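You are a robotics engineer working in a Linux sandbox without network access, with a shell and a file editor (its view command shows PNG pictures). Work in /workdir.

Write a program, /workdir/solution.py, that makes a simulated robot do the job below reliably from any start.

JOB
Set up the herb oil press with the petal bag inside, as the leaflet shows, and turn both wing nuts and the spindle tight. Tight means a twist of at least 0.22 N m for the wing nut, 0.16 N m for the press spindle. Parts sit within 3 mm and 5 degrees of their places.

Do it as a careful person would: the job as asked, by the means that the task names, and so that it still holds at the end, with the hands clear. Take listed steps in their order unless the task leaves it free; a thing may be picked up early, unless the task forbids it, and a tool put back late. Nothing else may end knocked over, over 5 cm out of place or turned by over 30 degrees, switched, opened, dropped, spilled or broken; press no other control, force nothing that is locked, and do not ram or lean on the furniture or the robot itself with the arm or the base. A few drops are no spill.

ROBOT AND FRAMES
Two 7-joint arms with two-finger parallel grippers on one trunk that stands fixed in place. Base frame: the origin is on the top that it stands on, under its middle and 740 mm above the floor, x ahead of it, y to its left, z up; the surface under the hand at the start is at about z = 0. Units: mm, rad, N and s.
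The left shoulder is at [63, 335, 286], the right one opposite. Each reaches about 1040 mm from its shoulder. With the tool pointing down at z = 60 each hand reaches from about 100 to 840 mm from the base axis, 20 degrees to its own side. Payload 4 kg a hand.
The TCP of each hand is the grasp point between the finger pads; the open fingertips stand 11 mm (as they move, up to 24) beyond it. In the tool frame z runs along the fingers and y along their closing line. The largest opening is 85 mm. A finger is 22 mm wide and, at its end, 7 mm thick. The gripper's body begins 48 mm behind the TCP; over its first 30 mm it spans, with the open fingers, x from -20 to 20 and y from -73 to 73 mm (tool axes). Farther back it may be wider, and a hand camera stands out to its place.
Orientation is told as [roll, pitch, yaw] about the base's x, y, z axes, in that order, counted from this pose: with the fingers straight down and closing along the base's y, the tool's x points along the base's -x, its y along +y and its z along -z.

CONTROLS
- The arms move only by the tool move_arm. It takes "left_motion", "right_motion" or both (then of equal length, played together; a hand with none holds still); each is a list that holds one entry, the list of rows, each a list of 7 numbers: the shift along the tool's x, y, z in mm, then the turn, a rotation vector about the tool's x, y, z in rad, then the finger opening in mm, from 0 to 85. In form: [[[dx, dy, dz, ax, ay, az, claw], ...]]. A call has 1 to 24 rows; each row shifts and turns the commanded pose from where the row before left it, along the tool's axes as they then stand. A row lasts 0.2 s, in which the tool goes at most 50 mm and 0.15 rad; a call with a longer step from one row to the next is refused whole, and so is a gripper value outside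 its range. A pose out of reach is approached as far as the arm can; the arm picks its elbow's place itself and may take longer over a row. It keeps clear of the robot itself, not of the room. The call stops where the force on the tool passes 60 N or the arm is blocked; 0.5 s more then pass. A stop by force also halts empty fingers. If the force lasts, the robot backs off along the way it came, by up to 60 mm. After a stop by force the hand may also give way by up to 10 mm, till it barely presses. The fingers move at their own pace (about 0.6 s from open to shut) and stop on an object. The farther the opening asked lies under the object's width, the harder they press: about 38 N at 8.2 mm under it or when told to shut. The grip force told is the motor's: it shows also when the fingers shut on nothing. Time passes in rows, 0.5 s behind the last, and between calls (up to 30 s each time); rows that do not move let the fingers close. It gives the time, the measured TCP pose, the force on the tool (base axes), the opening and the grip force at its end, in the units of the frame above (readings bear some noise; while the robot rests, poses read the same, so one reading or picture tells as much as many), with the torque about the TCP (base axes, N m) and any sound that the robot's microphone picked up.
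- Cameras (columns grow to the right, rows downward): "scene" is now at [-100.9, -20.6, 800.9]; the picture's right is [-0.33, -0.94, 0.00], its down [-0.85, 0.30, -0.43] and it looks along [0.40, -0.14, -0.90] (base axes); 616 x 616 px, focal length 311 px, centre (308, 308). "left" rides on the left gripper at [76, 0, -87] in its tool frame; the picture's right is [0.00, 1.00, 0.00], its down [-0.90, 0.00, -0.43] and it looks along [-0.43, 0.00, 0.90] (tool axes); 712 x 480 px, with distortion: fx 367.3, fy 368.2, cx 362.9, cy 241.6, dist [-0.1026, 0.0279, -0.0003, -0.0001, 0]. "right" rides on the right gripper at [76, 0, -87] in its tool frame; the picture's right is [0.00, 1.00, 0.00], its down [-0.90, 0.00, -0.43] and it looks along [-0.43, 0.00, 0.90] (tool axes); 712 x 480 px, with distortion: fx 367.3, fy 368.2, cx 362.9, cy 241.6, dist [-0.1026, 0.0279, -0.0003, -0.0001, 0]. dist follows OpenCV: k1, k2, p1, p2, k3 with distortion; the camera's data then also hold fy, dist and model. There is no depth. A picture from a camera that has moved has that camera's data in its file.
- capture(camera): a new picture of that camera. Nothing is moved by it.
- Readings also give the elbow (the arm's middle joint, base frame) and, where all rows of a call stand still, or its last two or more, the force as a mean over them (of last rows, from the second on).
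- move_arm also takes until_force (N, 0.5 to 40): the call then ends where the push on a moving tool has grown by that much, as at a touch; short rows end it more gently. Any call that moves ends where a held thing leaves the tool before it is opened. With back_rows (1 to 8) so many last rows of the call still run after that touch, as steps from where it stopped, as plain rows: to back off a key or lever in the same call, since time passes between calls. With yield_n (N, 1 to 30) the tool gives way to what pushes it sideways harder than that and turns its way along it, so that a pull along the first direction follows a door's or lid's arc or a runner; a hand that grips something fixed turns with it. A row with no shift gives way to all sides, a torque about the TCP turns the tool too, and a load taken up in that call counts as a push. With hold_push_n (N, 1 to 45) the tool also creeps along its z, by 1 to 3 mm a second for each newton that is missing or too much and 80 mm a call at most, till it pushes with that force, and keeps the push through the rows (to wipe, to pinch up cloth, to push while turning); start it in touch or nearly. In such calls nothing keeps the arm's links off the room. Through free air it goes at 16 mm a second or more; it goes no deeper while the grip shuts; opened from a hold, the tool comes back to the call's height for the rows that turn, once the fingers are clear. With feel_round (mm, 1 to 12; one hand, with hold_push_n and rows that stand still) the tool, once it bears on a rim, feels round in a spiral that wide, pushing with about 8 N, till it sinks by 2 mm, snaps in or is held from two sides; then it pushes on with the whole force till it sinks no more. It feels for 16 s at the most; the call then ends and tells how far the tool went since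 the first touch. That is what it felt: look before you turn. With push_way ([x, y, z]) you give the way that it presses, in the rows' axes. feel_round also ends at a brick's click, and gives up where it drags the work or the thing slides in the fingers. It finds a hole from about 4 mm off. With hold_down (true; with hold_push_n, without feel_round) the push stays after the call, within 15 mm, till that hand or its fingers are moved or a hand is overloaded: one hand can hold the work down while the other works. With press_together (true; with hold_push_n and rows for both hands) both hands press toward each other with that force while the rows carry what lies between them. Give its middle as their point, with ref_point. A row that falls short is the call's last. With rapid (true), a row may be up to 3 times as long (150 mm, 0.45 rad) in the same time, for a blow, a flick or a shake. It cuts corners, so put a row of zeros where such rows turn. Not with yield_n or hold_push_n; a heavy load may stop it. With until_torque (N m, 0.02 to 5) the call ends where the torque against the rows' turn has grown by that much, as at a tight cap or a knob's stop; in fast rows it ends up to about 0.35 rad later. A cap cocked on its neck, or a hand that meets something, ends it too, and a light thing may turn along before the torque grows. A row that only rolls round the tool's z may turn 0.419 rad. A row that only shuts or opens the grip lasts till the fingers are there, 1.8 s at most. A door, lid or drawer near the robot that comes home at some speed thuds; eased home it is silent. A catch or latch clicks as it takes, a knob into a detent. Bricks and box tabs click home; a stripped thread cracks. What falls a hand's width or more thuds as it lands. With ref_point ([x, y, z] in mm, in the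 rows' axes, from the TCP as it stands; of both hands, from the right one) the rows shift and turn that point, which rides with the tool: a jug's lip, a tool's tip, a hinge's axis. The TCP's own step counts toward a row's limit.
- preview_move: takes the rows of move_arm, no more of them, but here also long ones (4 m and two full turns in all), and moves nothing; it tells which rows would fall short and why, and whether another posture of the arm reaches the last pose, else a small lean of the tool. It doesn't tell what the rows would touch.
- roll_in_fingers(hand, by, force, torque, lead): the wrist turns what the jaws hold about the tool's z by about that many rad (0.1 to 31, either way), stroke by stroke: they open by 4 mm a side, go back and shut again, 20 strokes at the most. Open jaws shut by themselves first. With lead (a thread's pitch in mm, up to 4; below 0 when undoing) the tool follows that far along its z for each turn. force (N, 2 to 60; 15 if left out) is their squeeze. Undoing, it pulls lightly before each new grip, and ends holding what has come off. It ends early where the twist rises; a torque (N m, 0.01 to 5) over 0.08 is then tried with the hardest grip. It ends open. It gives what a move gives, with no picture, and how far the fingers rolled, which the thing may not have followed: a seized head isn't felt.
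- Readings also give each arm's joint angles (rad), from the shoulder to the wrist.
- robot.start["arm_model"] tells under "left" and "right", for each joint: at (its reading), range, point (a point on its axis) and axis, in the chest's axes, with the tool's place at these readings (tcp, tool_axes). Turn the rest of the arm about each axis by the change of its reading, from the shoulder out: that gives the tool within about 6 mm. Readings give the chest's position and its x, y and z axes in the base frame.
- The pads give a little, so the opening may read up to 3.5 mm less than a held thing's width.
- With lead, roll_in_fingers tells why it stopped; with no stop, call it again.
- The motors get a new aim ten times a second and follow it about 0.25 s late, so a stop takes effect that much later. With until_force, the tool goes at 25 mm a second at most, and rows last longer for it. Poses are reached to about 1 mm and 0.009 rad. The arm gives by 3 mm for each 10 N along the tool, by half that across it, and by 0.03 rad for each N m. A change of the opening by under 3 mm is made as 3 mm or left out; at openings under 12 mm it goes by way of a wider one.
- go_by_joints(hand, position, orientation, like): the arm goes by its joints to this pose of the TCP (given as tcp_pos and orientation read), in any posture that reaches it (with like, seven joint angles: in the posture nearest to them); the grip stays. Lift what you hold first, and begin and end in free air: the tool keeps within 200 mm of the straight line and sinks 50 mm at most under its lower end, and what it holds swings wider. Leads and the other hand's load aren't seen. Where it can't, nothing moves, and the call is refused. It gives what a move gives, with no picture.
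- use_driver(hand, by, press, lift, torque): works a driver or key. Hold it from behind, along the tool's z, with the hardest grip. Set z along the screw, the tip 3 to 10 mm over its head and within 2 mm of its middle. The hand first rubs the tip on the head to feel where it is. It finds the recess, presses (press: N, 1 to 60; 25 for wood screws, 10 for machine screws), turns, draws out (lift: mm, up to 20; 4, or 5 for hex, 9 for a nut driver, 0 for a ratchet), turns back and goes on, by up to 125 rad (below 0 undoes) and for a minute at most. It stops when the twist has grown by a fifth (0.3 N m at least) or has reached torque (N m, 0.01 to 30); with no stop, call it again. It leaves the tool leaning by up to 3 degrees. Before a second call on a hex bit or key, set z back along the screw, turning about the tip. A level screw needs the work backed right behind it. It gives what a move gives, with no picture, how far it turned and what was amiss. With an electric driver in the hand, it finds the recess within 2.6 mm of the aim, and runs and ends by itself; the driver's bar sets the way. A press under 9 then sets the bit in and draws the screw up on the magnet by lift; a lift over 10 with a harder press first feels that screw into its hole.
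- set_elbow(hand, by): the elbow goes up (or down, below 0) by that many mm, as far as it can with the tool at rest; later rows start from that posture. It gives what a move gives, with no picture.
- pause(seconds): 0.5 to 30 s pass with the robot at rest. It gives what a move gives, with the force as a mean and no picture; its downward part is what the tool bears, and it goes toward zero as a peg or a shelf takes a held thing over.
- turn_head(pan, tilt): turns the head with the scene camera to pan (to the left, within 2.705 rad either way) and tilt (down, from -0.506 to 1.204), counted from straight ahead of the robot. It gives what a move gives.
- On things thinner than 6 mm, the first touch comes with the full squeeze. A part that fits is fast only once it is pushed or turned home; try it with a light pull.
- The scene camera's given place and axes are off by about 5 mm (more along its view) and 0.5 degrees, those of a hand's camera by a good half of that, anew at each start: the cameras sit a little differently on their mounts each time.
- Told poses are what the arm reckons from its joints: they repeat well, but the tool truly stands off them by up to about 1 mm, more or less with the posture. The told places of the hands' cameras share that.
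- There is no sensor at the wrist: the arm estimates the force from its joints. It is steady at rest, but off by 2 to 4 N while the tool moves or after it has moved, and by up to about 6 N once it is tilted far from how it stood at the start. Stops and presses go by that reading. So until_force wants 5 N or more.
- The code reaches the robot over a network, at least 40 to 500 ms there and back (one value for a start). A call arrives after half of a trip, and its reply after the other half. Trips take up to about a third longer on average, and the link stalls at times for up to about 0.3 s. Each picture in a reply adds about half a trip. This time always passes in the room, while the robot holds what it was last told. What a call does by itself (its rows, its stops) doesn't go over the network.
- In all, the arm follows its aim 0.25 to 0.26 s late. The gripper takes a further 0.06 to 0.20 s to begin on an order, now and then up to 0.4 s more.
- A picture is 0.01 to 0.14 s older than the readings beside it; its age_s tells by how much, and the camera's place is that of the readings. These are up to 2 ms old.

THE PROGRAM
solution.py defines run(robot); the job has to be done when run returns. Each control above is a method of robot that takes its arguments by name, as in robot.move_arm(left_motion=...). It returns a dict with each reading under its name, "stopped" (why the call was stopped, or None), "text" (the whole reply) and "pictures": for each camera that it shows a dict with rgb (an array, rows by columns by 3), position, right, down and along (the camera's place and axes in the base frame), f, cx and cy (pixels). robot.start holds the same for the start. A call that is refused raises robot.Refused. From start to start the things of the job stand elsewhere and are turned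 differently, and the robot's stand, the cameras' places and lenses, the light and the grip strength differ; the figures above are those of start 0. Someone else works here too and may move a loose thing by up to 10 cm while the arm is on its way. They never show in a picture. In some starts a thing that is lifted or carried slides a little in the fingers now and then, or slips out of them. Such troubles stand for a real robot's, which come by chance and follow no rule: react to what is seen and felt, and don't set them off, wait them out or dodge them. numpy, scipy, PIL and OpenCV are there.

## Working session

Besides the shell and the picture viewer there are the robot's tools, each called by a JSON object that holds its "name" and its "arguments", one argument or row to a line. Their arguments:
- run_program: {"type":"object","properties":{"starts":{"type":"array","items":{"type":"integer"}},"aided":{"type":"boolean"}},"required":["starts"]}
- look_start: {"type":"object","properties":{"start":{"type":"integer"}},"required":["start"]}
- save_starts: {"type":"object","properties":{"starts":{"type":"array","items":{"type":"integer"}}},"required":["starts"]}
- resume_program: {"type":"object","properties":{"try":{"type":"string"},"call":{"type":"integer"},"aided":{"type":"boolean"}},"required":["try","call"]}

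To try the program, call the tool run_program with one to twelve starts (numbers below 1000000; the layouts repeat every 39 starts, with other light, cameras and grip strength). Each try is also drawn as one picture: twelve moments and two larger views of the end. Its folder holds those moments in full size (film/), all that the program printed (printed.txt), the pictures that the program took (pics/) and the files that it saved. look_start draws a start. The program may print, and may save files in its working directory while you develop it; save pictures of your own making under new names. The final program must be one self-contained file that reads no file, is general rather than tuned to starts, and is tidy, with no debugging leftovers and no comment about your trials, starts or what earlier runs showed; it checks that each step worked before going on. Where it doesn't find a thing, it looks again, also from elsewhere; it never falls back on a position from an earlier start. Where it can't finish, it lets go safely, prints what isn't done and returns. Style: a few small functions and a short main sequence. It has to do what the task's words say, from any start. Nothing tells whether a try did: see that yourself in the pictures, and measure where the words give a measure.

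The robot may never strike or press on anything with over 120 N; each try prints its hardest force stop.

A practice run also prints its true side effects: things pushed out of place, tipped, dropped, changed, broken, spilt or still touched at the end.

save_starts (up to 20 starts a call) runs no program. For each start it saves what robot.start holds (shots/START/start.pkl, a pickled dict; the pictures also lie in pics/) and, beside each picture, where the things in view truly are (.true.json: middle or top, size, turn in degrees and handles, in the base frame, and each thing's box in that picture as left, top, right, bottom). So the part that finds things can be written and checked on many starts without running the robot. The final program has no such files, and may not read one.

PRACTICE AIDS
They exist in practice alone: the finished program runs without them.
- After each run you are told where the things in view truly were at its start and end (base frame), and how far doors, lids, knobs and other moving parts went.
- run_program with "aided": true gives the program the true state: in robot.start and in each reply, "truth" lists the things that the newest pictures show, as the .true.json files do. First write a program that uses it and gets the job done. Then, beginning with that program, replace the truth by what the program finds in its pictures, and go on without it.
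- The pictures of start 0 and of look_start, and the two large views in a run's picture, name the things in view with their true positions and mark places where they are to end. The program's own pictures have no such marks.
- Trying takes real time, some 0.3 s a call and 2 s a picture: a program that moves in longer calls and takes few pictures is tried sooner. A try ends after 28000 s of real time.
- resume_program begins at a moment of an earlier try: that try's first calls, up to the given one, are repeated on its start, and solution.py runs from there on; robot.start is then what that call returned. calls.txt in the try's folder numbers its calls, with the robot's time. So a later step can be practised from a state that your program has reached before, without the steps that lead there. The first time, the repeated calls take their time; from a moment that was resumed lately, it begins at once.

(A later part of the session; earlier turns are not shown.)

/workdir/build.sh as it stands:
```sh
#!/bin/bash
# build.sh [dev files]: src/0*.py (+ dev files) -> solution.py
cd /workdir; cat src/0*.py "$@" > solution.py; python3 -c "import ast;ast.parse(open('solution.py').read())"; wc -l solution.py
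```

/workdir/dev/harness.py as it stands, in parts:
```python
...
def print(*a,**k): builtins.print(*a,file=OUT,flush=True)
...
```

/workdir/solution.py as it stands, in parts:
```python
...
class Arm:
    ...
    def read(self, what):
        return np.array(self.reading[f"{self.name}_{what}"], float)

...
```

```bash
cd /workdir && cat src/03_vision.py
```

```text
# ---------------------------------------------------------------- pictures

EDGE_BINS = 8
IN_PLACE = np.zeros((1, 3))
CHANCE = 0.35      # about this share of a misplaced model's edges meets an edge all the same
WOOD = (0.21, 0.32)
PALETTE = {        # the logarithms of red / green, green / blue and brightness against the table's, and their spreads
    "wood": ((0, 0, -0.05), (0.05, 0.07, 0.25)),
    "board": ((-0.27, -0.25, -0.08), (0.05, 0.06, 0.22)),
    "white": ((-0.2, -0.3, 0.54), (0.05, 0.06, 0.2)),
    "dark": ((-0.22, -0.27, -0.9), (0.05, 0.06, 0.3)),
    "brown": ((0.01, -0.15, -0.85), (0.06, 0.07, 0.3)),
    "green": ((-0.49, -0.14, -0.35), (0.07, 0.06, 0.3)),
    "yellow": ((0.04, 0.45, -0.3), (0.08, 0.16, 0.4)),
}


def hand_model(tool, opening):
    """What of a hand hides things from its camera."""
    tip, y = fingertip(opening), opening / 2
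    sides = [prism for side in (-1, 1) for prism in (block(26, 16, tip - 45, tip + 1.5, y=side * (y + 7)),
                                                     block(42, 70, -100, tip - 36, y=side * (y + 32)))]
    return Thing("hand", tool, [*sides, block(44, 90, -100, -46)])


class View:
    """A picture without distortion, and where it was taken from."""

    def __init__(self, picture, mount=None, hand=None):
        axes = Rotation.from_matrix(np.c_[picture["right"], picture["down"], picture["along"]]).as_matrix()
        self.told, self.mount, self.hand = pose(picture["position"], axes), pose() if mount is None else mount, hand
        self.focal = np.array([picture["f"], picture.get("fy", picture["f"])])
        self.centre = np.array([picture["cx"], picture["cy"]]) - 0.5
        lens = np.c_[np.r_[np.diag(self.focal), [[0, 0]]], [*self.centre, 1]]
        rgb = cv2.undistort(np.float32(picture["rgb"]), lens, np.array(picture.get("dist", [0] * 5), float))
        self.smooth, self.size = cv2.GaussianBlur(rgb, (0, 0), 0.8), np.array(rgb.shape[1::-1])

    @property
    def pose(self):
        return self.told @ self.mount

    @property
    def eye(self):
        return self.pose[:3, 3]

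    def project(self, points):
        local = (points - self.eye) @ self.pose[:3, :3]
        return local[..., :2] / np.maximum(local[..., 2:], 1) * self.focal + self.centre

    def slopes(self, points):
        """How the pixels of points change as the points move: 2 x 3 numbers for each."""
        return np.stack([self.project(points + half) - self.project(points - half) for half in np.eye(3) / 2], -1)

    def shows(self, points, things=()):
        """Which points are in the picture and not behind the hand or one of the things."""
        pixels = self.project(points)
        shown = ((pixels > 4) & (pixels < self.size - 5)).all(-1)
        for thing in [*things, *filter(None, [self.hand])]:
            shown[shown] = ~thing.hides(points[shown], self.eye)
        return shown

    def uncovered(self, room):
        """Which pixels look onto the table past the hand and the known things."""
        columns, rows = (np.arange(1.5, size, 4) for size in self.size)
        sights = (grid(columns, rows) - self.centre) / self.focal
        rays = np.c_[sights, np.ones(len(sights))] @ self.pose[:3, :3].T
        points = self.eye + rays * self.eye[2] / np.maximum(-rays[:, 2:], 0.2)
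        shown = (self.shows(points, room.obstacles()) & (room.to_walls(points) > 5)).reshape(len(columns), -1)
        return cv2.resize(cv2.erode(np.float32(shown.T), np.ones((3, 3))), tuple(self.size))

    def sample(self, image, pixels):
        flat = np.float32(pixels).reshape(-1, pixels.shape[-2], 2)
        values = cv2.remap(image, flat, None, cv2.INTER_LINEAR, borderMode=cv2.BORDER_REPLICATE)
        return values.reshape(pixels.shape[:-1] + image.shape[2:])

    @cached_property
    def colours(self):
        """Each pixel's place in the palette, which is counted from the table's colour in this picture."""
        tones = np.log(self.smooth + 12) @ np.float32([(1, 0, 1 / 3), (-1, 1, 1 / 3), (0, -1, 1 / 3)])
        table = grid(np.arange(0, 620, 12), np.arange(-600, 600, 12), [0])
        samples, wood = self.sample(tones, self.project(table[self.shows(table), None]))[:, 0], np.array([*WOOD, 5])
        for reach in (0.17, 0.1):
            near = np.linalg.norm(samples[:, :2] - wood[:2], axis=1) < reach
            wood = np.median(samples[near], 0) if near.sum() > 10 else wood
        return np.argmin([(((tones - np.float32(wood + tone)) / np.float32(spread)) ** 2).sum(-1)
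                          for tone, spread in PALETTE.values()], 0).astype(np.uint8)

    def coloured(self, colour):
        return np.float32(self.colours == list(PALETTE).index(colour))

    @cached_property
    def edginess(self):
        """For each direction across an edge, how sure it is (0 to 255) that a pixel lies on such an edge."""
        dx, dy = (cv2.Scharr(self.smooth, -1, *order) / 32 for order in ((1, 0), (0, 1)))
        xx, yy, xy = (dx * dx).mean(2), (dy * dy).mean(2), (dx * dy).mean(2)
        strength = np.sqrt(xx + yy) / (cv2.blur(self.smooth.mean(2), (5, 5)) + 40)
        strength = np.maximum(strength - 0.6 * cv2.blur(strength, (7, 7)), 0)
        sure = strength ** 2 / (strength ** 2 + 0.016 ** 2)
        across = np.arctan2(2 * xy, xx - yy)
        return np.uint8([255 * sure * np.exp(2.5 * (np.cos(across - 2 * np.pi * i / EDGE_BINS) - 1)) + 0.5
                         for i in range(EDGE_BINS)])


def seen_edges(thing, frames, view, others=()):
    """For each frame: the middles of the thing's edge pieces, their normals in the picture, and their weights.

    A weight is the piece's visible length in pixels; a crease between two visible faces counts for less.
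    """
    eyes, lines, creased = moved(inverse(frames), [view.eye]), [], []
    for prism in thing.prisms:
        lines.append(prism.edges(eyes[:, 0]))
        creased.append(prism.distance(lines[-1].mean(2) + unit(lines[-1].mean(2) - eyes)) < -0.01)
    lines = np.concatenate(lines, 1)
    middles, ends = lines.mean(2), [view.project(moved(frames, lines[:, :, end])) for end in (0, 1)]
    points = moved(frames, middles)
    shown = ~np.any([prism.hides(middles, eyes) for prism in thing.prisms], 0)
    shown[shown] = view.shows(points[shown], others)
    along = ends[1] - ends[0]
    weights = np.linalg.norm(along, axis=-1) * shown * np.where(np.hstack(creased), 0.2, 1)
    return points, unit(along[..., ::-1] * (1, -1)), weights


def edge_bins(normals):
    return np.round(np.arctan2(normals[..., 1], normals[..., 0]) * EDGE_BINS / np.pi).astype(int) % EDGE_BINS


def edge_support(thing, frames, shifts, views, others, slack):
    """For each frame and shift, how long the model's edges are that meet an edge within `slack` mm; and all in view."""
    found, length = np.zeros((len(frames), len(shifts))), np.full((len(frames), 1), 1e-6)
    middle = moved(frames, [thing.centre]).mean((0, 1))
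    for view in views:
        points, normals, weights = seen_edges(thing, frames, view, others)
        if not weights.any():
            continue
        keep = np.argsort(-weights, axis=1)[:, :(weights > 0).sum(1).max()]
        pixels, bins, weights = (values[np.arange(len(frames))[:, None], keep] for values in
                                 (np.clip(view.project(points), 0, view.size - 1), edge_bins(normals), weights))
        slopes = view.slopes(middle)
        steps, scale = np.round(shifts @ slopes.T).astype(int), np.linalg.norm(slopes, 2)
        reach, pad = int(np.clip(round(slack * scale), 1, 6)), np.abs(steps).max() + 1
        low, high = pixels.min((0, 1)).astype(int), pixels.max((0, 1)).astype(int) + 2 * pad + 1
        window = np.pad(view.edginess[:, max(low[1] - pad, 0):high[1] - pad, max(low[0] - pad, 0):high[0] - pad],
                        [(0, 0), *((max(pad - low[i], 0), pad + 1) for i in (1, 0))])
        square = np.ones((2 * reach + 1,) * 2, np.uint8)
        window = np.array([cv2.blur(cv2.dilate(layer, square) / np.float32(255), (3, 3)) for layer in window])
        columns, rows = np.moveaxis(np.round(pixels).astype(int) - low + pad, -1, 0)
        index = (bins * window.shape[1] + rows) * window.shape[2] + columns
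        values = window.ravel()[index[:, None] + (steps @ (1, window.shape[2]))[:, None]]
        found += (values @ np.float32(weights)[..., None])[..., 0] / scale
        length += weights.sum(1, keepdims=True) / scale
    return found, length


def edge_offsets(view, pixels, normals, reach):
    """How far along their normals from pixels the picture's nearest clear edge lies, and how clear it is."""
    offsets = np.arange(-reach - 1.5, reach + 1.6, 0.5)
    colours = view.sample(view.smooth, pixels[:, None] + offsets[:, None] * normals[:, None])
    contrast = np.linalg.norm(colours[:, 2:] - colours[:, :-2], axis=-1)
    before, here, after, offsets = contrast[:, :-2], contrast[:, 1:-1], contrast[:, 2:], offsets[2:-2]
    sure = here / (here + 0.05 * (colours.mean((1, 2))[:, None] + 40))
    merit = np.where((here >= before) & (here > after), sure ** 3 * np.exp(-1.5 * (offsets / reach) ** 2), 0)
    best = np.arange(len(pixels)), merit.argmax(1)
    between = 0.25 * (after - before)[best] / np.maximum((2 * here - before - after)[best], 1e-6)
    return offsets[best[1]] + np.clip(between, -0.25, 0.25), sure[best] ** 3 * (merit[best] > 0)


FREE, UPRIGHT, FLAT = np.eye(6), np.eye(6)[[0, 1, 2, 5]], np.eye(6)[[0, 1, 5]]


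def refine(thing, frame, views, others=(), freedom=FREE):
    """Moves a frame till the model's edges lie on the pictures'; `freedom` has the twists that it may make."""
    first = frame
    for slack in (4.5, 3.3, 2.5, 1.8, 1.3, 1, 0.8):
        middle, found = moved(frame, [thing.centre])[0], []
        for view in views:
            points, normals, lengths = (values[0] for values in seen_edges(thing, frame[None], view, others))
            points, normals, lengths = points[lengths > 0], normals[lengths > 0], lengths[lengths > 0]
            if len(points):
                reach = np.clip(slack * np.linalg.norm(view.slopes(middle), 2), 1.5, 10)
                pulls = (normals[:, None] @ view.slopes(points))[:, 0]
                offsets, sure = edge_offsets(view, view.project(points), normals, reach)
                found.append((np.c_[pulls, np.cross(points - middle, pulls) / 20] @ freedom.T, offsets,
                              sure * lengths, np.full(len(points), reach)))
        if not found:
            break
        (rows, offsets, weights, reaches), step = map(np.concatenate, zip(*found)), np.zeros(len(freedom))
        for strictness in (1, 2, 3):
            weighted = rows.T * (weights / (1 + (strictness * (offsets - rows @ step) / reaches) ** 2) ** 2)
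            step = np.linalg.solve(weighted @ rows + 0.3 * np.eye(len(freedom)), weighted @ offsets)
        twist = step @ freedom
        frame = pose(middle + twist[:3], twist[3:] / 20) @ pose(-middle) @ frame
    unseen_spin = rotation(inverse(first) @ frame)[2] * thing.round
    return frame @ pose(turn=-unseen_spin * Z)


def grid(*axes):
    return np.stack(np.meshgrid(*axes, indexing="ij"), -1).reshape(-1, len(axes))


def evidence(found, length):
    return found - CHANCE * length


def best_frames(thing, frames, shifts, views, others, slack, count):
    """The frames that fit the pictures best, each at its best shift, as (evidence, frame)."""
    merits = evidence(*edge_support(thing, frames, shifts, views, others, slack))
    return [(merits[i].max(), pose(shifts[merits[i].argmax()]) @ frames[i]) for i in np.argsort(-merits.max(1))[:count]]


def support(thing, views, others=()):
    """The share of the thing's visible edges that the pictures show where the model has them."""
    found, length = edge_support(thing, thing.pose[None], IN_PLACE, views, others, 0.7)
    return float(found[0, 0] / length[0, 0])


def best_fit(thing, guesses, views, others=(), freedom=FREE):
    """The thing at that one of the rated guesses which fits best once refined."""
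    fits = np.array([refine(thing, frame, views, others, freedom) for _, frame in guesses])
    return thing.at(best_frames(thing, fits, IN_PLACE, views, others, 0.7, 1)[0][1])


def calibrate(views, base):
    """Finds how a hand's camera truly sits on its mount, and where the base is, from views of it all round."""
    marks = np.vstack([base.corners[:4], *(base.prisms[tip].corners[-1] for tip in (-1, -4))])      # plate and posts
    shifts = grid(*[np.arange(-33, 34, 3)] * 2, [0])
    for _ in range(2):
        starts = np.array([base.pose @ pose(z * Z, yaw * Z) for z in (-8, 0, 8) for yaw in (-0.05, 0, 0.05)])
        fits = [best_fit(base, best_frames(base, starts, shifts, [view], (), 1.5, 3), [view]) for view in views]
        seen = [(view.told, inverse(view.pose) @ fit.pose) for view, fit in zip(views, fits)
                if support(fit, [view]) > 0.72]
        if len(seen) < 3:
            return False

        def unpacked(x):
            return pose(x[:3], x[3:6] / 100), base.pose @ pose((*x[6:8], 0), x[8] / 100 * Z)

        def misses(x):
            mount, frame = unpacked(x)
            apart_by = [moved(told @ mount @ local, marks) - moved(frame, marks) for told, local in seen]
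            return np.r_[np.ravel(apart_by), 0.05 * x[:3], 0.5 * x[3:6]]

        result = least_squares(misses, np.zeros(9), loss="soft_l1")
        views[0].mount[:], base.pose = unpacked(result.x)
        if len(seen) == len(views) and np.abs(result.fun[:-6]).max() < 2:
            break
    return np.abs(result.fun[:-6]).max() < 3


LEANING, LYING = [(0.33, 0)], [(1.2, 0), (1.57, 0)]
ATTITUDES = {                                           # how things come to rest: tilt, and spin about their own axis
    "dish": [(0, 0), *LEANING],
    "cylinder": [(0, 0), *LEANING, *LYING],
    "bag": [(0, 0), *LEANING, *LYING],
    "piston": [(0, 0), *LEANING, (1.6, 0), (1.95, 0)],
    "sleeve": [(0, 0), *LYING],
    "crossbar": [(0, 0), (0.15, 0), (0.3, 0), (0.35, np.pi / 2), (1.57, np.pi / 2)],
    "nut": [(0, 0), (np.pi, 0),
            *((tilt, np.pi / 2 + roll) for tilt in (1.2, 1.57, 1.9) for roll in (-0.9, -0.3, 0.3, 0.9, 1.57))],
    "spindle": [(0, 0), (1.15, 0), (1.33, 0), (1.55, 0), (np.pi, 0)],
}


def search(kind, spot, views, others):
    """The thing of this kind that fits the pictures best with its coloured part about a spot on the table."""
    thing, guesses = Thing(kind, pose()), []
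    steps = 3 * (np.arange(-8, 9) if kind == "cylinder" else np.arange(-5, 6))
    shifts = grid(steps, steps, (0, BOARD_TOP, 17)[:2 + (kind == "crossbar")])
    marked = np.vstack([prism.corners for prism in thing.prisms if prism.colour]).mean(0)
    for tilt, spin in ATTITUDES[kind]:
        count = 1 if np.sin(tilt) < 0.01 and thing.round else int(np.clip(thing.radius, 24, 72))
        turns = Rotation.from_euler("ZYZ", grid(np.arange(count) * 2 * np.pi / count, [tilt], [spin])).as_matrix()
        frames = np.array([pose((*(spot[:2] - (turn @ marked)[:2]), -(thing.corners @ turn[2]).min()), turn)
                           for turn in turns])
        guesses += best_frames(thing, frames, shifts, views, others, 1.8, 2)
    guesses = sorted(guesses, key=lambda guess: -guess[0])[:10]
    for _ in range(int(thing.radius / 22)):
        frames = np.array([frame for _, frame in guesses])
        guesses = best_frames(thing, frames, grid(steps, steps, [0]), views, others, 1.8, 10)
    return best_fit(thing, guesses[:6], views, others)


def likely_spots(kind, views, room):
    """Places on the table where the views agree on the kind's colour, or on detail that no known thing explains."""
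    model = Thing(kind, pose())
    colour = next(prism.colour for prism in model.prisms if prism.colour)
    axes = np.arange(60, room.back, 4), np.arange(room.right, room.left, 4), (18, 35, 75)
    points, sums = grid(*axes).reshape(len(axes[0]), -1, 3), 0
    for view in views:
        unknown = view.uncovered(room)
        cue = view.coloured(colour) + cv2.blur(view.edginess.max(0) / np.float32(255), (5, 5))
        sums = sums + view.sample(np.dstack([cue * unknown, unknown]), view.project(points))
    sums = sums.reshape(len(axes[0]), -1, 3, 2)
    blur = min(model.radius, 50) / 10
    rating = ndimage.gaussian_filter(sums[..., 0] / (sums[..., 1] + 1), (blur, blur, 0)).max(2)
    peaks = np.argwhere(rating == ndimage.maximum_filter(rating, 7))
    peaks = sorted(peaks, key=lambda peak: -rating[tuple(peak)])[:7]
    return [(rating[i, j], np.array([axes[0][i], axes[1][j], 20.0])) for i, j in peaks]


def best_rectangles(top_view, size, count=1):
    """The poses of rectangles inside which a top view of the table is high, and around which it is low."""
    reach = int(np.hypot(*size) / 8) + 8
    cells, ratings = 4 * grid(*[np.arange(-reach, reach + 1)] * 2), []
    yaws = np.arange(-np.pi / 2, np.pi / 2, 0.05)
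    for yaw in yaws:
        beyond = (np.abs(cells @ pose(turn=yaw * Z)[:2, :2]) - np.divide(size, 2)).max(1).reshape(2 * reach + 1, -1)
        inside, around = (beyond < 0) & (beyond > -40), (beyond > 0) & (beyond < 20)
        ratings.append(cv2.filter2D(top_view, -1, inside / inside.sum() - around / around.sum()))
    ratings, found = np.array(ratings), []
    for _ in range(count):
        turn, i, j = np.unravel_index(ratings.argmax(), ratings.shape)
        found.append(pose(TOP_VIEW[i, j], yaws[turn] * Z))
        ratings[:, np.linalg.norm(TOP_VIEW - TOP_VIEW[i, j], axis=-1) < min(size)] = -np.inf
    return found


TOP_VIEW = grid(np.arange(0, 900, 4), np.arange(-900, 900, 4), [5]).reshape(225, 450, 3)


def read_scene(view):
    """The table's edges, the press base, the boards and the leaflet, from a picture of the head's camera."""
    wood, board, green = (view.sample(view.coloured(colour), view.project(TOP_VIEW)) * view.shows(TOP_VIEW)
                          for colour in ("wood", "board", "green"))
    patches = ndimage.label(ndimage.binary_opening(wood > 0.5, iterations=2))[0]
    table = TOP_VIEW[np.bincount(patches.ravel())[patches] * (patches > 0) > 1200]
    (_, right, _), (back, left, _) = np.percentile(table, (0.3, 99.7), axis=0)
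    things = [Thing("base", raised(best_rectangles(green, (180, 120))[0], -5))]
    things += [Thing("board", raised(frame, -5)) for frame in best_rectangles(board - wood, (270, 240), 2)]
    leaflet, steps = Thing("leaflet", pose()), np.arange(-15, 16, 6)
    places = grid(np.arange(back - 85, 380, -36), np.arange(right + 200, left - 200, 36), (-0.1, 0, 0.1))
    frames = np.array([pose((x, y, 0), yaw * Z) for x, y, yaw in places])
    guesses = best_frames(leaflet, frames, grid(steps, steps, [0]), [view], (), 5, 4)
    return Room([*things, best_fit(leaflet, guesses, [view], (), FLAT)], back, right, left)


def find_walls(views, room):
    """Moves each wall to a little inside the line near it at which close pictures show the table's wood ending."""
    offsets, found = np.arange(-50, 51, 2), []
    for way, far, along in ((X, room.back, np.outer(np.arange(room.right + 60, room.left - 60, 10), Y)),
                            *((side * Y, side * far, np.outer(np.arange(0, room.back - 60, 10), X))
                              for side, far in ((-1, room.right), (1, room.left)))):
        lines = along[:, None] + np.outer(far + offsets, way)
        colours = [view.sample(view.smooth, view.project(lines))[view.shows(lines, room.obstacles()).all(1)]
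                   for view in views]
        tones = np.log(np.vstack(colours) + 12)
        steps = np.linalg.norm(tones[:, 2:] - tones[:, :-2], axis=-1)
        found.append(far - 10 + (offsets[1 + np.median(steps, 0).argmax()] if len(steps) > 8 else -15))
    room.back, room.right, room.left = found[0], -found[1], found[2]


def nearest_views(views, spot, room, count=3):
    """The views that show a spot best."""
    around = spot + 20 * np.array([X, -X, Y, -Y])
    shown = [view for view in views if view.shows(around, room.all("column", "leaflet")).all()]
    shown.sort(key=lambda view: np.linalg.norm(view.eye - spot) + 3 * np.linalg.norm((view.eye - spot)[:2]))
    return shown[:count]


def refit(thing, views, room, span, freedom=FLAT):
    """The thing at the place within a span of its last one where it fits the pictures best."""
    others, steps = room.obstacles(thing), np.linspace(-span, span, 11)
    starts = np.array([thing.pose @ pose(turn=yaw * Z) for yaw in np.linspace(-0.4, 0.4, 5) * span / thing.radius])
    guesses = best_frames(thing, starts, grid(steps, steps, [0]), views, others, span / 8, 3)
    return best_fit(thing, guesses, views, others, freedom)


def find_fixtures(views, room):
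    """Fits the boards and the leaflet closely, and finds the board that bears the spindle's holder and the pegs."""
    room.things = [thing for thing in room.things if thing.kind not in ("pegs", "holder")]
    for thing in room.all("board", "leaflet"):
        fits = [refit(thing, views, room, span) for span in (15, 40)]
        thing.pose = max(fits, key=lambda fit: merit(fit, views, room, thing)).pose
    frames = np.array([board.pose @ pose(turn=yaw * Z) for board in room.all("board") for yaw in (0, np.pi)])
    frame = best_frames(Thing("pegs", pose()), frames, IN_PLACE, views, room.obstacles(), 1.5, 1)[0][1]
    room.things += [Thing("pegs", frame), Thing("holder", frame @ HOLDER)]


PARTS = {"crossbar": 1, "dish": 1, "piston": 1, "bag": 1, "nut": 2, "cylinder": 1, "spindle": 1, "sleeve": 2}
FAIR = {"bag": 0.5, "spindle": 0.52, "sleeve": 0.66}      # the least support of a true fit, where it isn't 0.58


def convincing(fit, views, room, share=1.0, instead_of=None):
    return support(fit, views, room.obstacles(instead_of)) > share * FAIR.get(fit.kind, 0.58)


def identify(room, views):
    """Adds to the room those of the missing parts that the pictures show."""
    for kind, count in PARTS.items():
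        for _ in range(count - len(room.all(kind))):
            fits = []
            for rating, spot in likely_spots(kind, views, room):
                near = nearest_views(views, spot, room)
                thing = near and search(kind, spot, near, room.obstacles())
                if thing and convincing(thing, near, room) and distance(room.obstacles(), thing.middle[None])[0] > 0:
                    fits.append((support(thing, near, room.obstacles()) + 0.3 * rating, thing))
                    if convincing(thing, near, room, 1.22):
                        break
            room.things += [thing for _, thing in sorted(fits, key=lambda fit: fit[0])[-1:]]


def merit(thing, views, room, without):
    return best_frames(thing, thing.pose[None], IN_PLACE, views, room.obstacles(without), 0.7, 1)[0][0]


def clearly_better(fit, rival, view, others):
    """Whether a picture speaks so clearly for one fit against another that chance does not explain it."""
    found, length = np.ravel(edge_support(fit, fit.pose[None], IN_PLACE, [view], others, 0.7))
    rival_found, rival_length = np.ravel(edge_support(rival, rival.pose[None], IN_PLACE, [view], others, 0.7))
    return (found / length > max(rival_found / rival_length + 0.03, 0.5)
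            and 0.72 * evidence(found, length) > evidence(rival_found, rival_length))


def fit_closely(thing, views, room):
    """The pose at which a part fits close pictures best; quite upright, if it is nearly so."""
    others = room.obstacles(thing)
    marked = moved(thing.pose, np.vstack([prism.corners for prism in thing.prisms if prism.colour])).mean(0)
    fits = [refit(thing, views, room, 6, FREE), search(thing.kind, marked, views, others)]
    best = max(fits, key=lambda fit: merit(fit, views, room, thing))
    frame = turned_over(best) if thing.kind in REVERSIBLE and best.pose[2, 2] < 0 else best.pose
    if frame[2, 2] > 0.93:
        erect = pose(best.middle, yaw_of(frame) * Z) @ pose(-thing.centre)
        erect = thing.at(refine(thing, erect, views, others, UPRIGHT))
        if thing.kind == "spindle" or merit(erect, views, room, thing) > 0.9 * merit(best, views, room, thing):
            return erect.pose
    return frame
```

```bash
cd /workdir && cp -r src src_v15 && ./build.sh && cp solution.py final_v15.py && python -c "
import ast,sys
src=open('solution.py').read(); t=ast.parse(src)
names={n.name for n in ast.walk(t) if isinstance(n,(ast.FunctionDef,ast.ClassDef))}|{x.id for n in t.body if isinstance(n,ast.Assign) for tt in n.targets for x in ast.walk(tt) if isinstance(x,ast.Name)}
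used={n.id for n in ast.walk(t) if isinstance(n,ast.Name) and isinstance(n.ctx,ast.Load)}|{n.attr for n in ast.walk(t) if isinstance(n,ast.Attribute)}
print('unused:',names-used)
" && grep -c "print(" solution.py
```

```text
1919 solution.py
unused: {'run'}
2
```

{"name": "run_program", "arguments": {
  "starts": [4000,4001,4002,4003,4004,4005,4006,4007,4008,4009,4010,4011],
  "aided": false
}}

```text
start 4000: the program ran to its end; ended at 1520 s after 699 calls; force stops 0; side effects: none; picture: runs/045_start4000/film.png
truly, at the start (base frame, mm): press base middle [238.0, -148.0, 70.0], turned -90.0 degrees; drip dish middle [199.0, 80.0, 22.0], turned -80.0 degrees; perforated cylinder middle [263.0, 264.0, 39.0], turned -90.0 degrees; petal bag middle [327.0, 185.0, 27.0], turned 83.0 degrees; wooden piston middle [354.0, 14.0, 30.0], turned 165.0 degrees; crossbar middle [349.0, -548.0, 13.0], turned 178.0 degrees; spacer sleeve middle [370.0, -446.0, 34.0], turned -152.0 degrees; spacer sleeve middle [333.0, -449.0, 34.0], turned 19.0 degrees; wing nut middle [189.0, -414.0, 21.0], turned -2.0 degrees; wing nut middle [362.0, -324.0, 18.0], turned -7.0 degrees; press spindle middle [361.0, -380.0, 51.0], turned 178.0 degrees; press leaflet middle [528.0, -148.0, 133.0], turned -90.0 degrees; screw board middle [274.0, -417.0, 19.0], turned -92.0 degrees; dish board middle [252.0, 129.0, 5.0], turned -80.0 degrees
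truly, at the end (base frame, mm): press base middle [238.0, -148.0, 70.0], turned -90.0 degrees; drip dish middle [238.0, -148.0, 25.0], turned -66.0 degrees; perforated cylinder middle [238.0, -148.0, 48.0], turned -158.0 degrees; wooden piston middle [238.0, -148.0, 81.0], turned 154.0 degrees; crossbar middle [238.0, -148.0, 117.0], turned -90.0 degrees; spacer sleeve middle [238.0, -78.0, 85.0], turned -81.0 degrees; spacer sleeve middle [238.0, -218.0, 85.0], turned 124.0 degrees; wing nut middle [238.0, -218.0, 136.0], turned -99.0 degrees; wing nut middle [238.0, -78.0, 136.0], turned -110.0 degrees; press spindle middle [238.0, -148.0, 147.0], turned -119.0 degrees; desk fan plug middle [636.0, 560.0, 290.0], turned -90.0 degrees; desk fan cord middle [371.0, 603.0, 171.0]; press leaflet middle [528.0, -148.0, 133.0], turned -90.0 degrees
The press is set up; both wing nuts and the spindle are tight.

start 4001: the program ran to its end; ended at 1615 s after 740 calls; force stops 0; side effects: none; picture: runs/045_start4001/film.png
truly, at the start (base frame, mm): press base middle [238.0, -48.0, 70.0], turned -90.0 degrees; drip dish middle [198.0, 194.0, 22.0], turned -91.0 degrees; perforated cylinder middle [209.0, 294.0, 41.0], turned -91.0 degrees; petal bag middle [368.0, 79.0, 23.0], turned 52.0 degrees; wooden piston middle [338.0, 281.0, 32.0], turned -174.0 degrees; crossbar middle [378.0, -435.0, 16.0], turned -156.0 degrees; spacer sleeve middle [388.0, -183.0, 9.0], turned 179.0 degrees; spacer sleeve middle [311.0, -182.0, 9.0], turned 0.0 degrees; wing nut middle [300.0, -330.0, 18.0], turned -89.0 degrees; wing nut middle [320.0, -248.0, 18.0], turned 78.0 degrees; press spindle middle [349.0, -351.0, 25.0], turned 179.0 degrees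; press leaflet middle [528.0, -48.0, 133.0], turned -90.0 degrees; screw board middle [273.0, -328.0, 19.0], turned -90.0 degrees
truly, at the end (base frame, mm): press base middle [238.0, -48.0, 70.0], turned -90.0 degrees; drip dish middle [237.0, -49.0, 25.0], turned -6.0 degrees; perforated cylinder middle [238.0, -48.0, 48.0], turned -129.0 degrees; wooden piston middle [237.0, -48.0, 81.0], turned 121.0 degrees; crossbar middle [237.0, -49.0, 117.0], turned -90.0 degrees; spacer sleeve middle [238.0, -118.0, 85.0], turned -3.0 degrees; spacer sleeve middle [238.0, 22.0, 85.0], turned 5.0 degrees; wing nut middle [238.0, 22.0, 136.0], turned -9.0 degrees; wing nut middle [238.0, -118.0, 136.0], turned -138.0 degrees; press spindle middle [237.0, -49.0, 147.0], turned -17.0 degrees; desk fan plug middle [636.0, 660.0, 290.0], turned -90.0 degrees
The press is set up; both wing nuts and the spindle are tight.

start 4002: the program ran to its end; ended at 1229 s after 572 calls; force stops 0; side effects: none; picture: runs/045_start4002/film.png
truly, at the start (base frame, mm): press base middle [238.0, -48.0, 70.0], turned -90.0 degrees; drip dish middle [197.0, 204.0, 22.0], turned -90.0 degrees; perforated cylinder middle [207.0, 304.0, 41.0], turned -90.0 degrees; petal bag middle [350.0, 197.0, 27.0], turned -62.0 degrees; wooden piston middle [368.0, 331.0, 32.0], turned 125.0 degrees; crossbar middle [332.0, -458.0, 13.0], turned 176.0 degrees; spacer sleeve middle [375.0, -395.0, 34.0], turned 54.0 degrees; spacer sleeve middle [267.0, -378.0, 34.0], turned -17.0 degrees; wing nut middle [188.0, -328.0, 21.0], turned 0.0 degrees; wing nut middle [355.0, -242.0, 18.0], turned -14.0 degrees; press spindle middle [354.0, -325.0, 25.0], turned -171.0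 degrees; press leaflet middle [524.0, -44.0, 133.0], turned -90.0 degrees; screw board middle [273.0, -328.0, 19.0], turned -90.0 degrees; dish board middle [257.0, 244.0, 5.0], turned -90.0 degrees
truly, at the end (base frame, mm): press base middle [238.0, -48.0, 70.0], turned -90.0 degrees; drip dish middle [238.0, -48.0, 25.0], turned -43.0 degrees; perforated cylinder middle [238.0, -49.0, 48.0], turned -43.0 degrees; wooden piston middle [238.0, -49.0, 81.0], turned 65.0 degrees; crossbar middle [237.0, -48.0, 117.0], turned -90.0 degrees; spacer sleeve middle [237.0, -118.0, 85.0], turned 109.0 degrees; spacer sleeve middle [237.0, 22.0, 85.0], turned 56.0 degrees; wing nut middle [238.0, -118.0, 136.0], turned -100.0 degrees; wing nut middle [238.0, 22.0, 136.0], turned 15.0 degrees; press spindle middle [237.0, -48.0, 147.0], turned -16.0 degrees; desk fan plug middle [636.0, 660.0, 290.0], turned -90.0 degrees
The press is set up; both wing nuts and the spindle are tight.

start 4003: the program ran to its end; ended at 1507 s after 682 calls; force stops 0; side effects: none; picture: runs/045_start4003/film.png
truly, at the start (base frame, mm): press base middle [238.0, -148.0, 70.0], turned -90.0 degrees; drip dish middle [178.0, 93.0, 22.0], turned -98.0 degrees; perforated cylinder middle [202.0, 190.0, 41.0], turned -98.0 degrees; petal bag middle [322.0, 24.0, 27.0], turned 76.0 degrees; wooden piston middle [311.0, 140.0, 32.0], turned -149.0 degrees; crossbar middle [330.0, -508.0, 23.0], turned 161.0 degrees; spacer sleeve middle [401.0, -282.0, 9.0], turned -176.0 degrees; spacer sleeve middle [397.0, -436.0, 34.0], turned -138.0 degrees; wing nut middle [322.0, -323.0, 18.0], turned -96.0 degrees; press spindle middle [358.0, -388.0, 51.0],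 turned 180.0 degrees; press leaflet middle [528.0, -148.0, 133.0], turned -90.0 degrees; screw board middle [273.0, -428.0, 19.0], turned -90.0 degrees
truly, at the end (base frame, mm): press base middle [238.0, -148.0, 70.0], turned -90.0 degrees; drip dish middle [239.0, -148.0, 25.0], turned -53.0 degrees; perforated cylinder middle [238.0, -148.0, 48.0], turned -120.0 degrees; wooden piston middle [239.0, -148.0, 81.0], turned -158.0 degrees; crossbar middle [239.0, -148.0, 117.0], turned -90.0 degrees; spacer sleeve middle [238.0, -78.0, 85.0], turned 120.0 degrees; spacer sleeve middle [238.0, -218.0, 85.0], turned -80.0 degrees; wing nut middle [238.0, -218.0, 136.0], turned -92.0 degrees; wing nut middle [238.0, -78.0, 136.0], turned 127.0 degrees; press spindle middle [239.0, -148.0, 147.0], turned -98.0 degrees; desk fan plug middle [636.0, 560.0, 290.0], turned -90.0 degrees; desk fan cord middle [371.0, 603.0, 171.0]; press leaflet middle [528.0, -148.0, 133.0], turned -90.0 degrees
The press is set up; both wing nuts and the spindle are tight.

start 4004: the program ran to its end; ended at 1196 s after 570 calls; force stops 0; side effects: none; picture: runs/045_start4004/film.png
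truly, at the start (base frame, mm): press base middle [238.0, -48.0, 70.0], turned -90.0 degrees; drip dish middle [199.0, 197.0, 22.0], turned -89.0 degrees; perforated cylinder middle [207.0, 297.0, 41.0], turned -89.0 degrees; petal bag middle [424.0, 354.0, 23.0], turned -81.0 degrees; wooden piston middle [340.0, 209.0, 32.0], turned -40.0 degrees; crossbar middle [339.0, -448.0, 20.0], turned -28.0 degrees; spacer sleeve middle [246.0, -371.0, 34.0], turned 8.0 degrees; spacer sleeve middle [351.0, -366.0, 34.0], turned -107.0 degrees; wing nut middle [276.0, -332.0, 18.0], turned 173.0 degrees; wing nut middle [408.0, -369.0, 18.0], turned 172.0 degrees; press spindle middle [441.0, -339.0, 20.0], turned -43.0 degrees; press leaflet middle [534.0, -36.0, 133.0], turned -90.0 degrees; screw board middle [273.0, -328.0, 19.0], turned -90.0 degrees; dish board middle [258.0, 238.0, 5.0], turned -89.0 degrees
truly, at the end (base frame, mm): press base middle [238.0, -48.0, 70.0], turned -90.0 degrees; drip dish middle [239.0, -49.0, 25.0], turned -94.0 degrees; perforated cylinder middle [239.0, -47.0, 48.0], turned -44.0 degrees; wooden piston middle [239.0, -47.0, 81.0], turned -87.0 degrees; crossbar middle [239.0, -48.0, 117.0], turned 90.0 degrees; spacer sleeve middle [238.0, 22.0, 85.0], turned 73.0 degrees; spacer sleeve middle [238.0, -118.0, 85.0], turned -44.0 degrees; wing nut middle [238.0, -118.0, 136.0], turned -24.0 degrees; wing nut middle [238.0, 22.0, 136.0], turned -16.0 degrees; press spindle middle [239.0, -48.0, 147.0], turned 138.0 degrees; desk fan plug middle [636.0, 660.0, 290.0], turned -90.0 degrees
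The press is set up; both wing nuts and the spindle are tight.

start 4005: the program ran to its end; ended at 2516 s after 1248 calls; force stops 0; side effects: none; picture: runs/045_start4005/film.png
truly, at the start (base frame, mm): press base middle [326.0, 45.0, 70.0], turned -6.0 degrees; drip dish middle [281.0, 297.0, 22.0], turned -90.0 degrees; perforated cylinder middle [384.0, 393.0, 41.0], turned -6.0 degrees; petal bag middle [465.0, 496.0, 23.0], turned -5.0 degrees; wooden piston middle [402.0, 269.0, 32.0], turned -70.0 degrees; crossbar middle [373.0, -308.0, 24.0], turned 0.0 degrees; spacer sleeve middle [387.0, -270.0, 34.0], turned -178.0 degrees; spacer sleeve middle [402.0, -123.0, 34.0], turned -179.0 degrees; wing nut middle [435.0, -259.0, 18.0], turned 103.0 degrees; wing nut middle [419.0, -166.0, 18.0], turned 163.0 degrees; press spindle middle [483.0, -100.0, 21.0], turned 85.0 degrees; screw board middle [373.0, -228.0, 19.0], turned -90.0 degrees; press leaflet middle [631.0, 12.0, 133.0], turned -90.0 degrees; dish board middle [341.0, 337.0, 5.0], turned -90.0 degrees
truly, at the end (base frame, mm): press base middle [326.0, 45.0, 70.0], turned -6.0 degrees; drip dish middle [326.0, 45.0, 25.0], turned -139.0 degrees; perforated cylinder middle [326.0, 45.0, 48.0], turned -32.0 degrees; wooden piston middle [327.0, 46.0, 81.0], turned -108.0 degrees; crossbar middle [327.0, 46.0, 117.0], turned -6.0 degrees; spacer sleeve middle [257.0, 53.0, 86.0], turned -130.0 degrees; spacer sleeve middle [396.0, 37.0, 85.0], turned -164.0 degrees; wing nut middle [395.0, 38.0, 136.0], turned 54.0 degrees; wing nut middle [538.0, -317.0, 9.0], turned -174.0 degrees; press spindle middle [487.0, -101.0, 21.0], turned 53.0 degrees
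Stopped because the left arm has no clear way. Not done: a wing nut onto a post, tight; the spindle into the crossbar, tight.

start 4006: the program ran to its end; ended at 1028 s after 447 calls; force stops 0; side effects: none; picture: runs/045_start4006/film.png
truly, at the start (base frame, mm): press base middle [238.0, -48.0, 70.0], turned -90.0 degrees; drip dish middle [213.0, 192.0, 22.0], turned -90.0 degrees; perforated cylinder middle [223.0, 292.0, 41.0], turned -90.0 degrees; petal bag middle [308.0, 223.0, 27.0], turned -176.0 degrees; wooden piston middle [348.0, 317.0, 32.0], turned -59.0 degrees; crossbar middle [336.0, -440.0, 23.0], turned -147.0 degrees; spacer sleeve middle [203.0, -281.0, 34.0], turned -91.0 degrees; spacer sleeve middle [301.0, -204.0, 9.0], turned 3.0 degrees; wing nut middle [193.0, -356.0, 21.0], turned -1.0 degrees; wing nut middle [278.0, -357.0, 21.0], turned -1.0 degrees; press spindle middle [351.0, -294.0, 25.0], turned 68.0 degrees; press leaflet middle [533.0, -136.0, 133.0], turned -89.0 degrees; dish board middle [273.0, 232.0, 5.0], turned -90.0 degrees; screw board middle [278.0, -357.0, 19.0], turned -91.0 degrees
truly, at the end (base frame, mm): press base middle [238.0, -48.0, 70.0], turned -90.0 degrees; drip dish middle [239.0, -48.0, 25.0], turned -14.0 degrees; perforated cylinder middle [238.0, -48.0, 48.0], turned -138.0 degrees; wooden piston middle [238.0, -47.0, 81.0], turned -118.0 degrees; crossbar middle [238.0, -49.0, 117.0], turned -90.0 degrees; spacer sleeve middle [239.0, -118.0, 85.0], turned -168.0 degrees; spacer sleeve middle [238.0, 21.0, 85.0], turned 168.0 degrees; wing nut middle [238.0, 22.0, 136.0], turned -83.0 degrees; wing nut middle [238.0, -118.0, 136.0], turned 6.0 degrees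; press spindle middle [238.0, -49.0, 147.0], turned 163.0 degrees; desk fan plug middle [636.0, 660.0, 290.0], turned -90.0 degrees; press leaflet middle [533.0, -136.0, 133.0], turned -89.0 degrees
The press is set up; both wing nuts and the spindle are tight.

start 4007: the program ran to its end; ended at 1217 s after 613 calls; force stops 0; side effects: none; picture: runs/045_start4007/film.png
truly, at the start (base frame, mm): press base middle [238.0, -148.0, 70.0], turned -90.0 degrees; drip dish middle [180.0, 98.0, 22.0], turned -98.0 degrees; perforated cylinder middle [380.0, 166.0, 41.0], turned 81.0 degrees; petal bag middle [306.0, 44.0, 27.0], turned 100.0 degrees; wooden piston middle [306.0, 212.0, 32.0], turned 4.0 degrees; crossbar middle [273.0, -508.0, 24.0], turned 0.0 degrees; spacer sleeve middle [198.0, -353.0, 34.0], turned -90.0 degrees; spacer sleeve middle [391.0, -315.0, 34.0], turned -147.0 degrees; wing nut middle [327.0, -449.0, 18.0], turned -102.0 degrees; wing nut middle [388.0, -457.0, 18.0], turned -104.0 degrees; press spindle middle [320.0, -364.0, 25.0], turned 30.0 degrees; press leaflet middle [528.0, -148.0, 133.0], turned -90.0 degrees; dish board middle [245.0, 129.0, 5.0], turned -98.0 degrees; screw board middle [273.0, -428.0, 19.0], turned -90.0 degrees
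truly, at the end (base frame, mm): press base middle [238.0, -148.0, 70.0], turned -90.0 degrees; drip dish middle [238.0, -148.0, 25.0], turned -57.0 degrees; perforated cylinder middle [238.0, -148.0, 48.0], turned 33.0 degrees; wooden piston middle [238.0, -148.0, 81.0], turned -37.0 degrees; crossbar middle [237.0, -148.0, 117.0], turned 90.0 degrees; spacer sleeve middle [237.0, -78.0, 85.0], turned -111.0 degrees; spacer sleeve middle [238.0, -218.0, 85.0], turned -127.0 degrees; wing nut middle [238.0, -78.0, 136.0], turned 162.0 degrees; wing nut middle [238.0, -218.0, 136.0], turned 139.0 degrees; press spindle middle [237.0, -148.0, 147.0], turned 8.0 degrees; desk fan plug middle [636.0, 560.0, 290.0], turned -90.0 degrees; desk fan cord middle [371.0, 603.0, 171.0]; press leaflet middle [528.0, -148.0, 133.0], turned -90.0 degrees
The press is set up; both wing nuts and the spindle are tight.

start 4008: the program ran to its end; ended at 1415 s after 557 calls; force stops 0; side effects: none; picture: runs/045_start4008/film.png
truly, at the start (base frame, mm): press base middle [255.0, -152.0, 70.0], turned -4.0 degrees; drip dish middle [200.0, 90.0, 22.0], turned -89.0 degrees; perforated cylinder middle [208.0, 190.0, 41.0], turned -89.0 degrees; petal bag middle [351.0, 56.0, 27.0], turned 152.0 degrees; wooden piston middle [331.0, 266.0, 29.0], turned 153.0 degrees; crossbar middle [331.0, -545.0, 20.0], turned -125.0 degrees; spacer sleeve middle [198.0, -353.0, 34.0], turned -90.0 degrees; spacer sleeve middle [303.0, -279.0, 9.0], turned 1.0 degrees; wing nut middle [371.0, -322.0, 18.0], turned -106.0 degrees; press spindle middle [321.0, -404.0, 25.0], turned -138.0 degrees; press leaflet middle [530.0, -166.0, 133.0], turned -89.0 degrees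; dish board middle [259.0, 131.0, 5.0], turned -89.0 degrees; screw board middle [273.0, -428.0, 19.0], turned -90.0 degrees
truly, at the end (base frame, mm): press base middle [255.0, -153.0, 70.0], turned -4.0 degrees; drip dish middle [256.0, -152.0, 25.0], turned -119.0 degrees; perforated cylinder middle [256.0, -152.0, 48.0], turned -94.0 degrees; wooden piston middle [257.0, -153.0, 81.0], turned 41.0 degrees; crossbar middle [255.0, -153.0, 117.0], turned -4.0 degrees; spacer sleeve middle [325.0, -157.0, 85.0], turned -135.0 degrees; spacer sleeve middle [185.0, -148.0, 85.0], turned 120.0 degrees; wing nut middle [325.0, -158.0, 136.0], turned -77.0 degrees; wing nut middle [186.0, -147.0, 136.0], turned 146.0 degrees; press spindle middle [255.0, -153.0, 147.0], turned 156.0 degrees; desk fan plug middle [636.0, 560.0, 290.0], turned -90.0 degrees; desk fan cord middle [371.0, 603.0, 171.0]; press leaflet middle [530.0, -166.0, 133.0], turned -89.0 degrees
The press is set up; both wing nuts and the spindle are tight.

start 4009: the program ran to its end; ended at 1389 s after 619 calls; force stops 0; side effects: none; picture: runs/045_start4009/film.png
truly, at the start (base frame, mm): press base middle [238.0, -148.0, 70.0], turned -90.0 degrees; drip dish middle [183.0, 90.0, 22.0], turned -89.0 degrees; perforated cylinder middle [285.0, 185.0, 41.0], turned 82.0 degrees; petal bag middle [348.0, 71.0, 27.0], turned 16.0 degrees; wooden piston middle [368.0, 145.0, 32.0], turned -74.0 degrees; crossbar middle [319.0, -545.0, 23.0], turned -24.0 degrees; spacer sleeve middle [362.0, -326.0, 34.0], turned -92.0 degrees; spacer sleeve middle [401.0, -350.0, 34.0], turned -80.0 degrees; wing nut middle [307.0, -330.0, 18.0], turned 145.0 degrees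; press spindle middle [420.0, -405.0, 21.0], turned 13.0 degrees; press leaflet middle [528.0, -148.0, 133.0], turned -90.0 degrees; dish board middle [242.0, 132.0, 5.0], turned -89.0 degrees; screw board middle [278.0, -432.0, 19.0], turned -91.0 degrees
truly, at the end (base frame, mm): press base middle [238.0, -148.0, 70.0], turned -90.0 degrees; drip dish middle [239.0, -148.0, 25.0], turned -44.0 degrees; perforated cylinder middle [240.0, -148.0, 48.0], turned 39.0 degrees; wooden piston middle [240.0, -149.0, 81.0], turned -79.0 degrees; crossbar middle [238.0, -148.0, 117.0], turned 90.0 degrees; spacer sleeve middle [238.0, -78.0, 85.0], turned -38.0 degrees; spacer sleeve middle [238.0, -219.0, 85.0], turned -35.0 degrees; wing nut middle [238.0, -218.0, 136.0], turned -108.0 degrees; wing nut middle [238.0, -78.0, 136.0], turned 5.0 degrees; press spindle middle [238.0, -148.0, 147.0], turned -35.0 degrees; desk fan plug middle [636.0, 560.0, 290.0], turned -90.0 degrees; desk fan cord middle [371.0, 603.0, 171.0]; press leaflet middle [528.0, -148.0, 133.0], turned -90.0 degrees
The press is set up; both wing nuts and the spindle are tight.

start 4010: the program ran to its end; ended at 1153 s after 542 calls; force stops 0; side effects: none; picture: runs/045_start4010/film.png
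truly, at the start (base frame, mm): press base middle [238.0, -148.0, 70.0], turned -90.0 degrees; drip dish middle [186.0, 83.0, 22.0], turned -92.0 degrees; perforated cylinder middle [200.0, 182.0, 41.0], turned -92.0 degrees; petal bag middle [291.0, 32.0, 27.0], turned 31.0 degrees; wooden piston middle [379.0, 116.0, 32.0], turned -16.0 degrees; crossbar middle [273.0, -508.0, 24.0], turned 0.0 degrees; spacer sleeve middle [371.0, -458.0, 34.0], turned -85.0 degrees; spacer sleeve middle [319.0, -369.0, 34.0], turned -141.0 degrees; wing nut middle [286.0, -561.0, 9.0], turned 137.0 degrees; press spindle middle [295.0, -268.0, 16.0], turned 112.0 degrees; press leaflet middle [526.0, -152.0, 133.0], turned -91.0 degrees; dish board middle [247.0, 120.0, 5.0], turned -92.0 degrees; screw board middle [273.0, -428.0, 19.0], turned -90.0 degrees
truly, at the end (base frame, mm): press base middle [237.0, -148.0, 70.0], turned -90.0 degrees; drip dish middle [238.0, -148.0, 25.0], turned -54.0 degrees; perforated cylinder middle [238.0, -148.0, 48.0], turned -34.0 degrees; wooden piston middle [239.0, -148.0, 81.0], turned -26.0 degrees; crossbar middle [238.0, -148.0, 117.0], turned 90.0 degrees; spacer sleeve middle [238.0, -219.0, 85.0], turned -4.0 degrees; spacer sleeve middle [237.0, -79.0, 85.0], turned -74.0 degrees; wing nut middle [238.0, -218.0, 136.0], turned -99.0 degrees; wing nut middle [237.0, -78.0, 136.0], turned -139.0 degrees; press spindle middle [238.0, -148.0, 147.0], turned -163.0 degrees; desk fan plug middle [636.0, 560.0, 290.0], turned -90.0 degrees; desk fan cord middle [371.0, 603.0, 171.0]; press leaflet middle [526.0, -152.0, 133.0], turned -91.0 degrees
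The press is set up; both wing nuts and the spindle are tight.

start 4011: the program ran to its end; ended at 1822 s after 837 calls; force stops 0; side effects: none; picture: runs/045_start4011/film.png
truly, at the start (base frame, mm): press base middle [238.0, -148.0, 70.0], turned -90.0 degrees; drip dish middle [193.0, 112.0, 22.0], turned -97.0 degrees; perforated cylinder middle [215.0, 210.0, 41.0], turned -97.0 degrees; petal bag middle [319.0, 56.0, 27.0], turned -86.0 degrees; wooden piston middle [353.0, 193.0, 32.0], turned 41.0 degrees; crossbar middle [273.0, -508.0, 24.0], turned 0.0 degrees; spacer sleeve middle [368.0, -311.0, 34.0], turned 92.0 degrees; spacer sleeve middle [309.0, -453.0, 34.0], turned 168.0 degrees; wing nut middle [304.0, -297.0, 9.0], turned -82.0 degrees; wing nut middle [388.0, -359.0, 18.0], turned 153.0 degrees; press spindle middle [405.0, -451.0, 20.0], turned 170.0 degrees; press leaflet middle [527.0, -88.0, 133.0], turned -91.0 degrees; screw board middle [273.0, -428.0, 19.0], turned -90.0 degrees; dish board middle [257.0, 144.0, 5.0], turned -97.0 degrees
truly, at the end (base frame, mm): press base middle [238.0, -148.0, 70.0], turned -90.0 degrees; drip dish middle [238.0, -148.0, 25.0], turned -54.0 degrees; perforated cylinder middle [238.0, -148.0, 48.0], turned -40.0 degrees; wooden piston middle [239.0, -147.0, 81.0], turned -10.0 degrees; crossbar middle [237.0, -148.0, 117.0], turned 90.0 degrees; spacer sleeve middle [238.0, -78.0, 85.0], turned 137.0 degrees; spacer sleeve middle [237.0, -219.0, 85.0], turned -131.0 degrees; wing nut middle [238.0, -78.0, 136.0], turned -145.0 degrees; wing nut middle [238.0, -218.0, 136.0], turned 27.0 degrees; press spindle middle [237.0, -148.0, 147.0], turned 18.0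 degrees; desk fan plug middle [636.0, 560.0, 290.0], turned -90.0 degrees; desk fan cord middle [371.0, 603.0, 171.0]; press leaflet middle [527.0, -87.0, 133.0], turned -91.0 degrees
The press is set up; both wing nuts and the spindle are tight.
```

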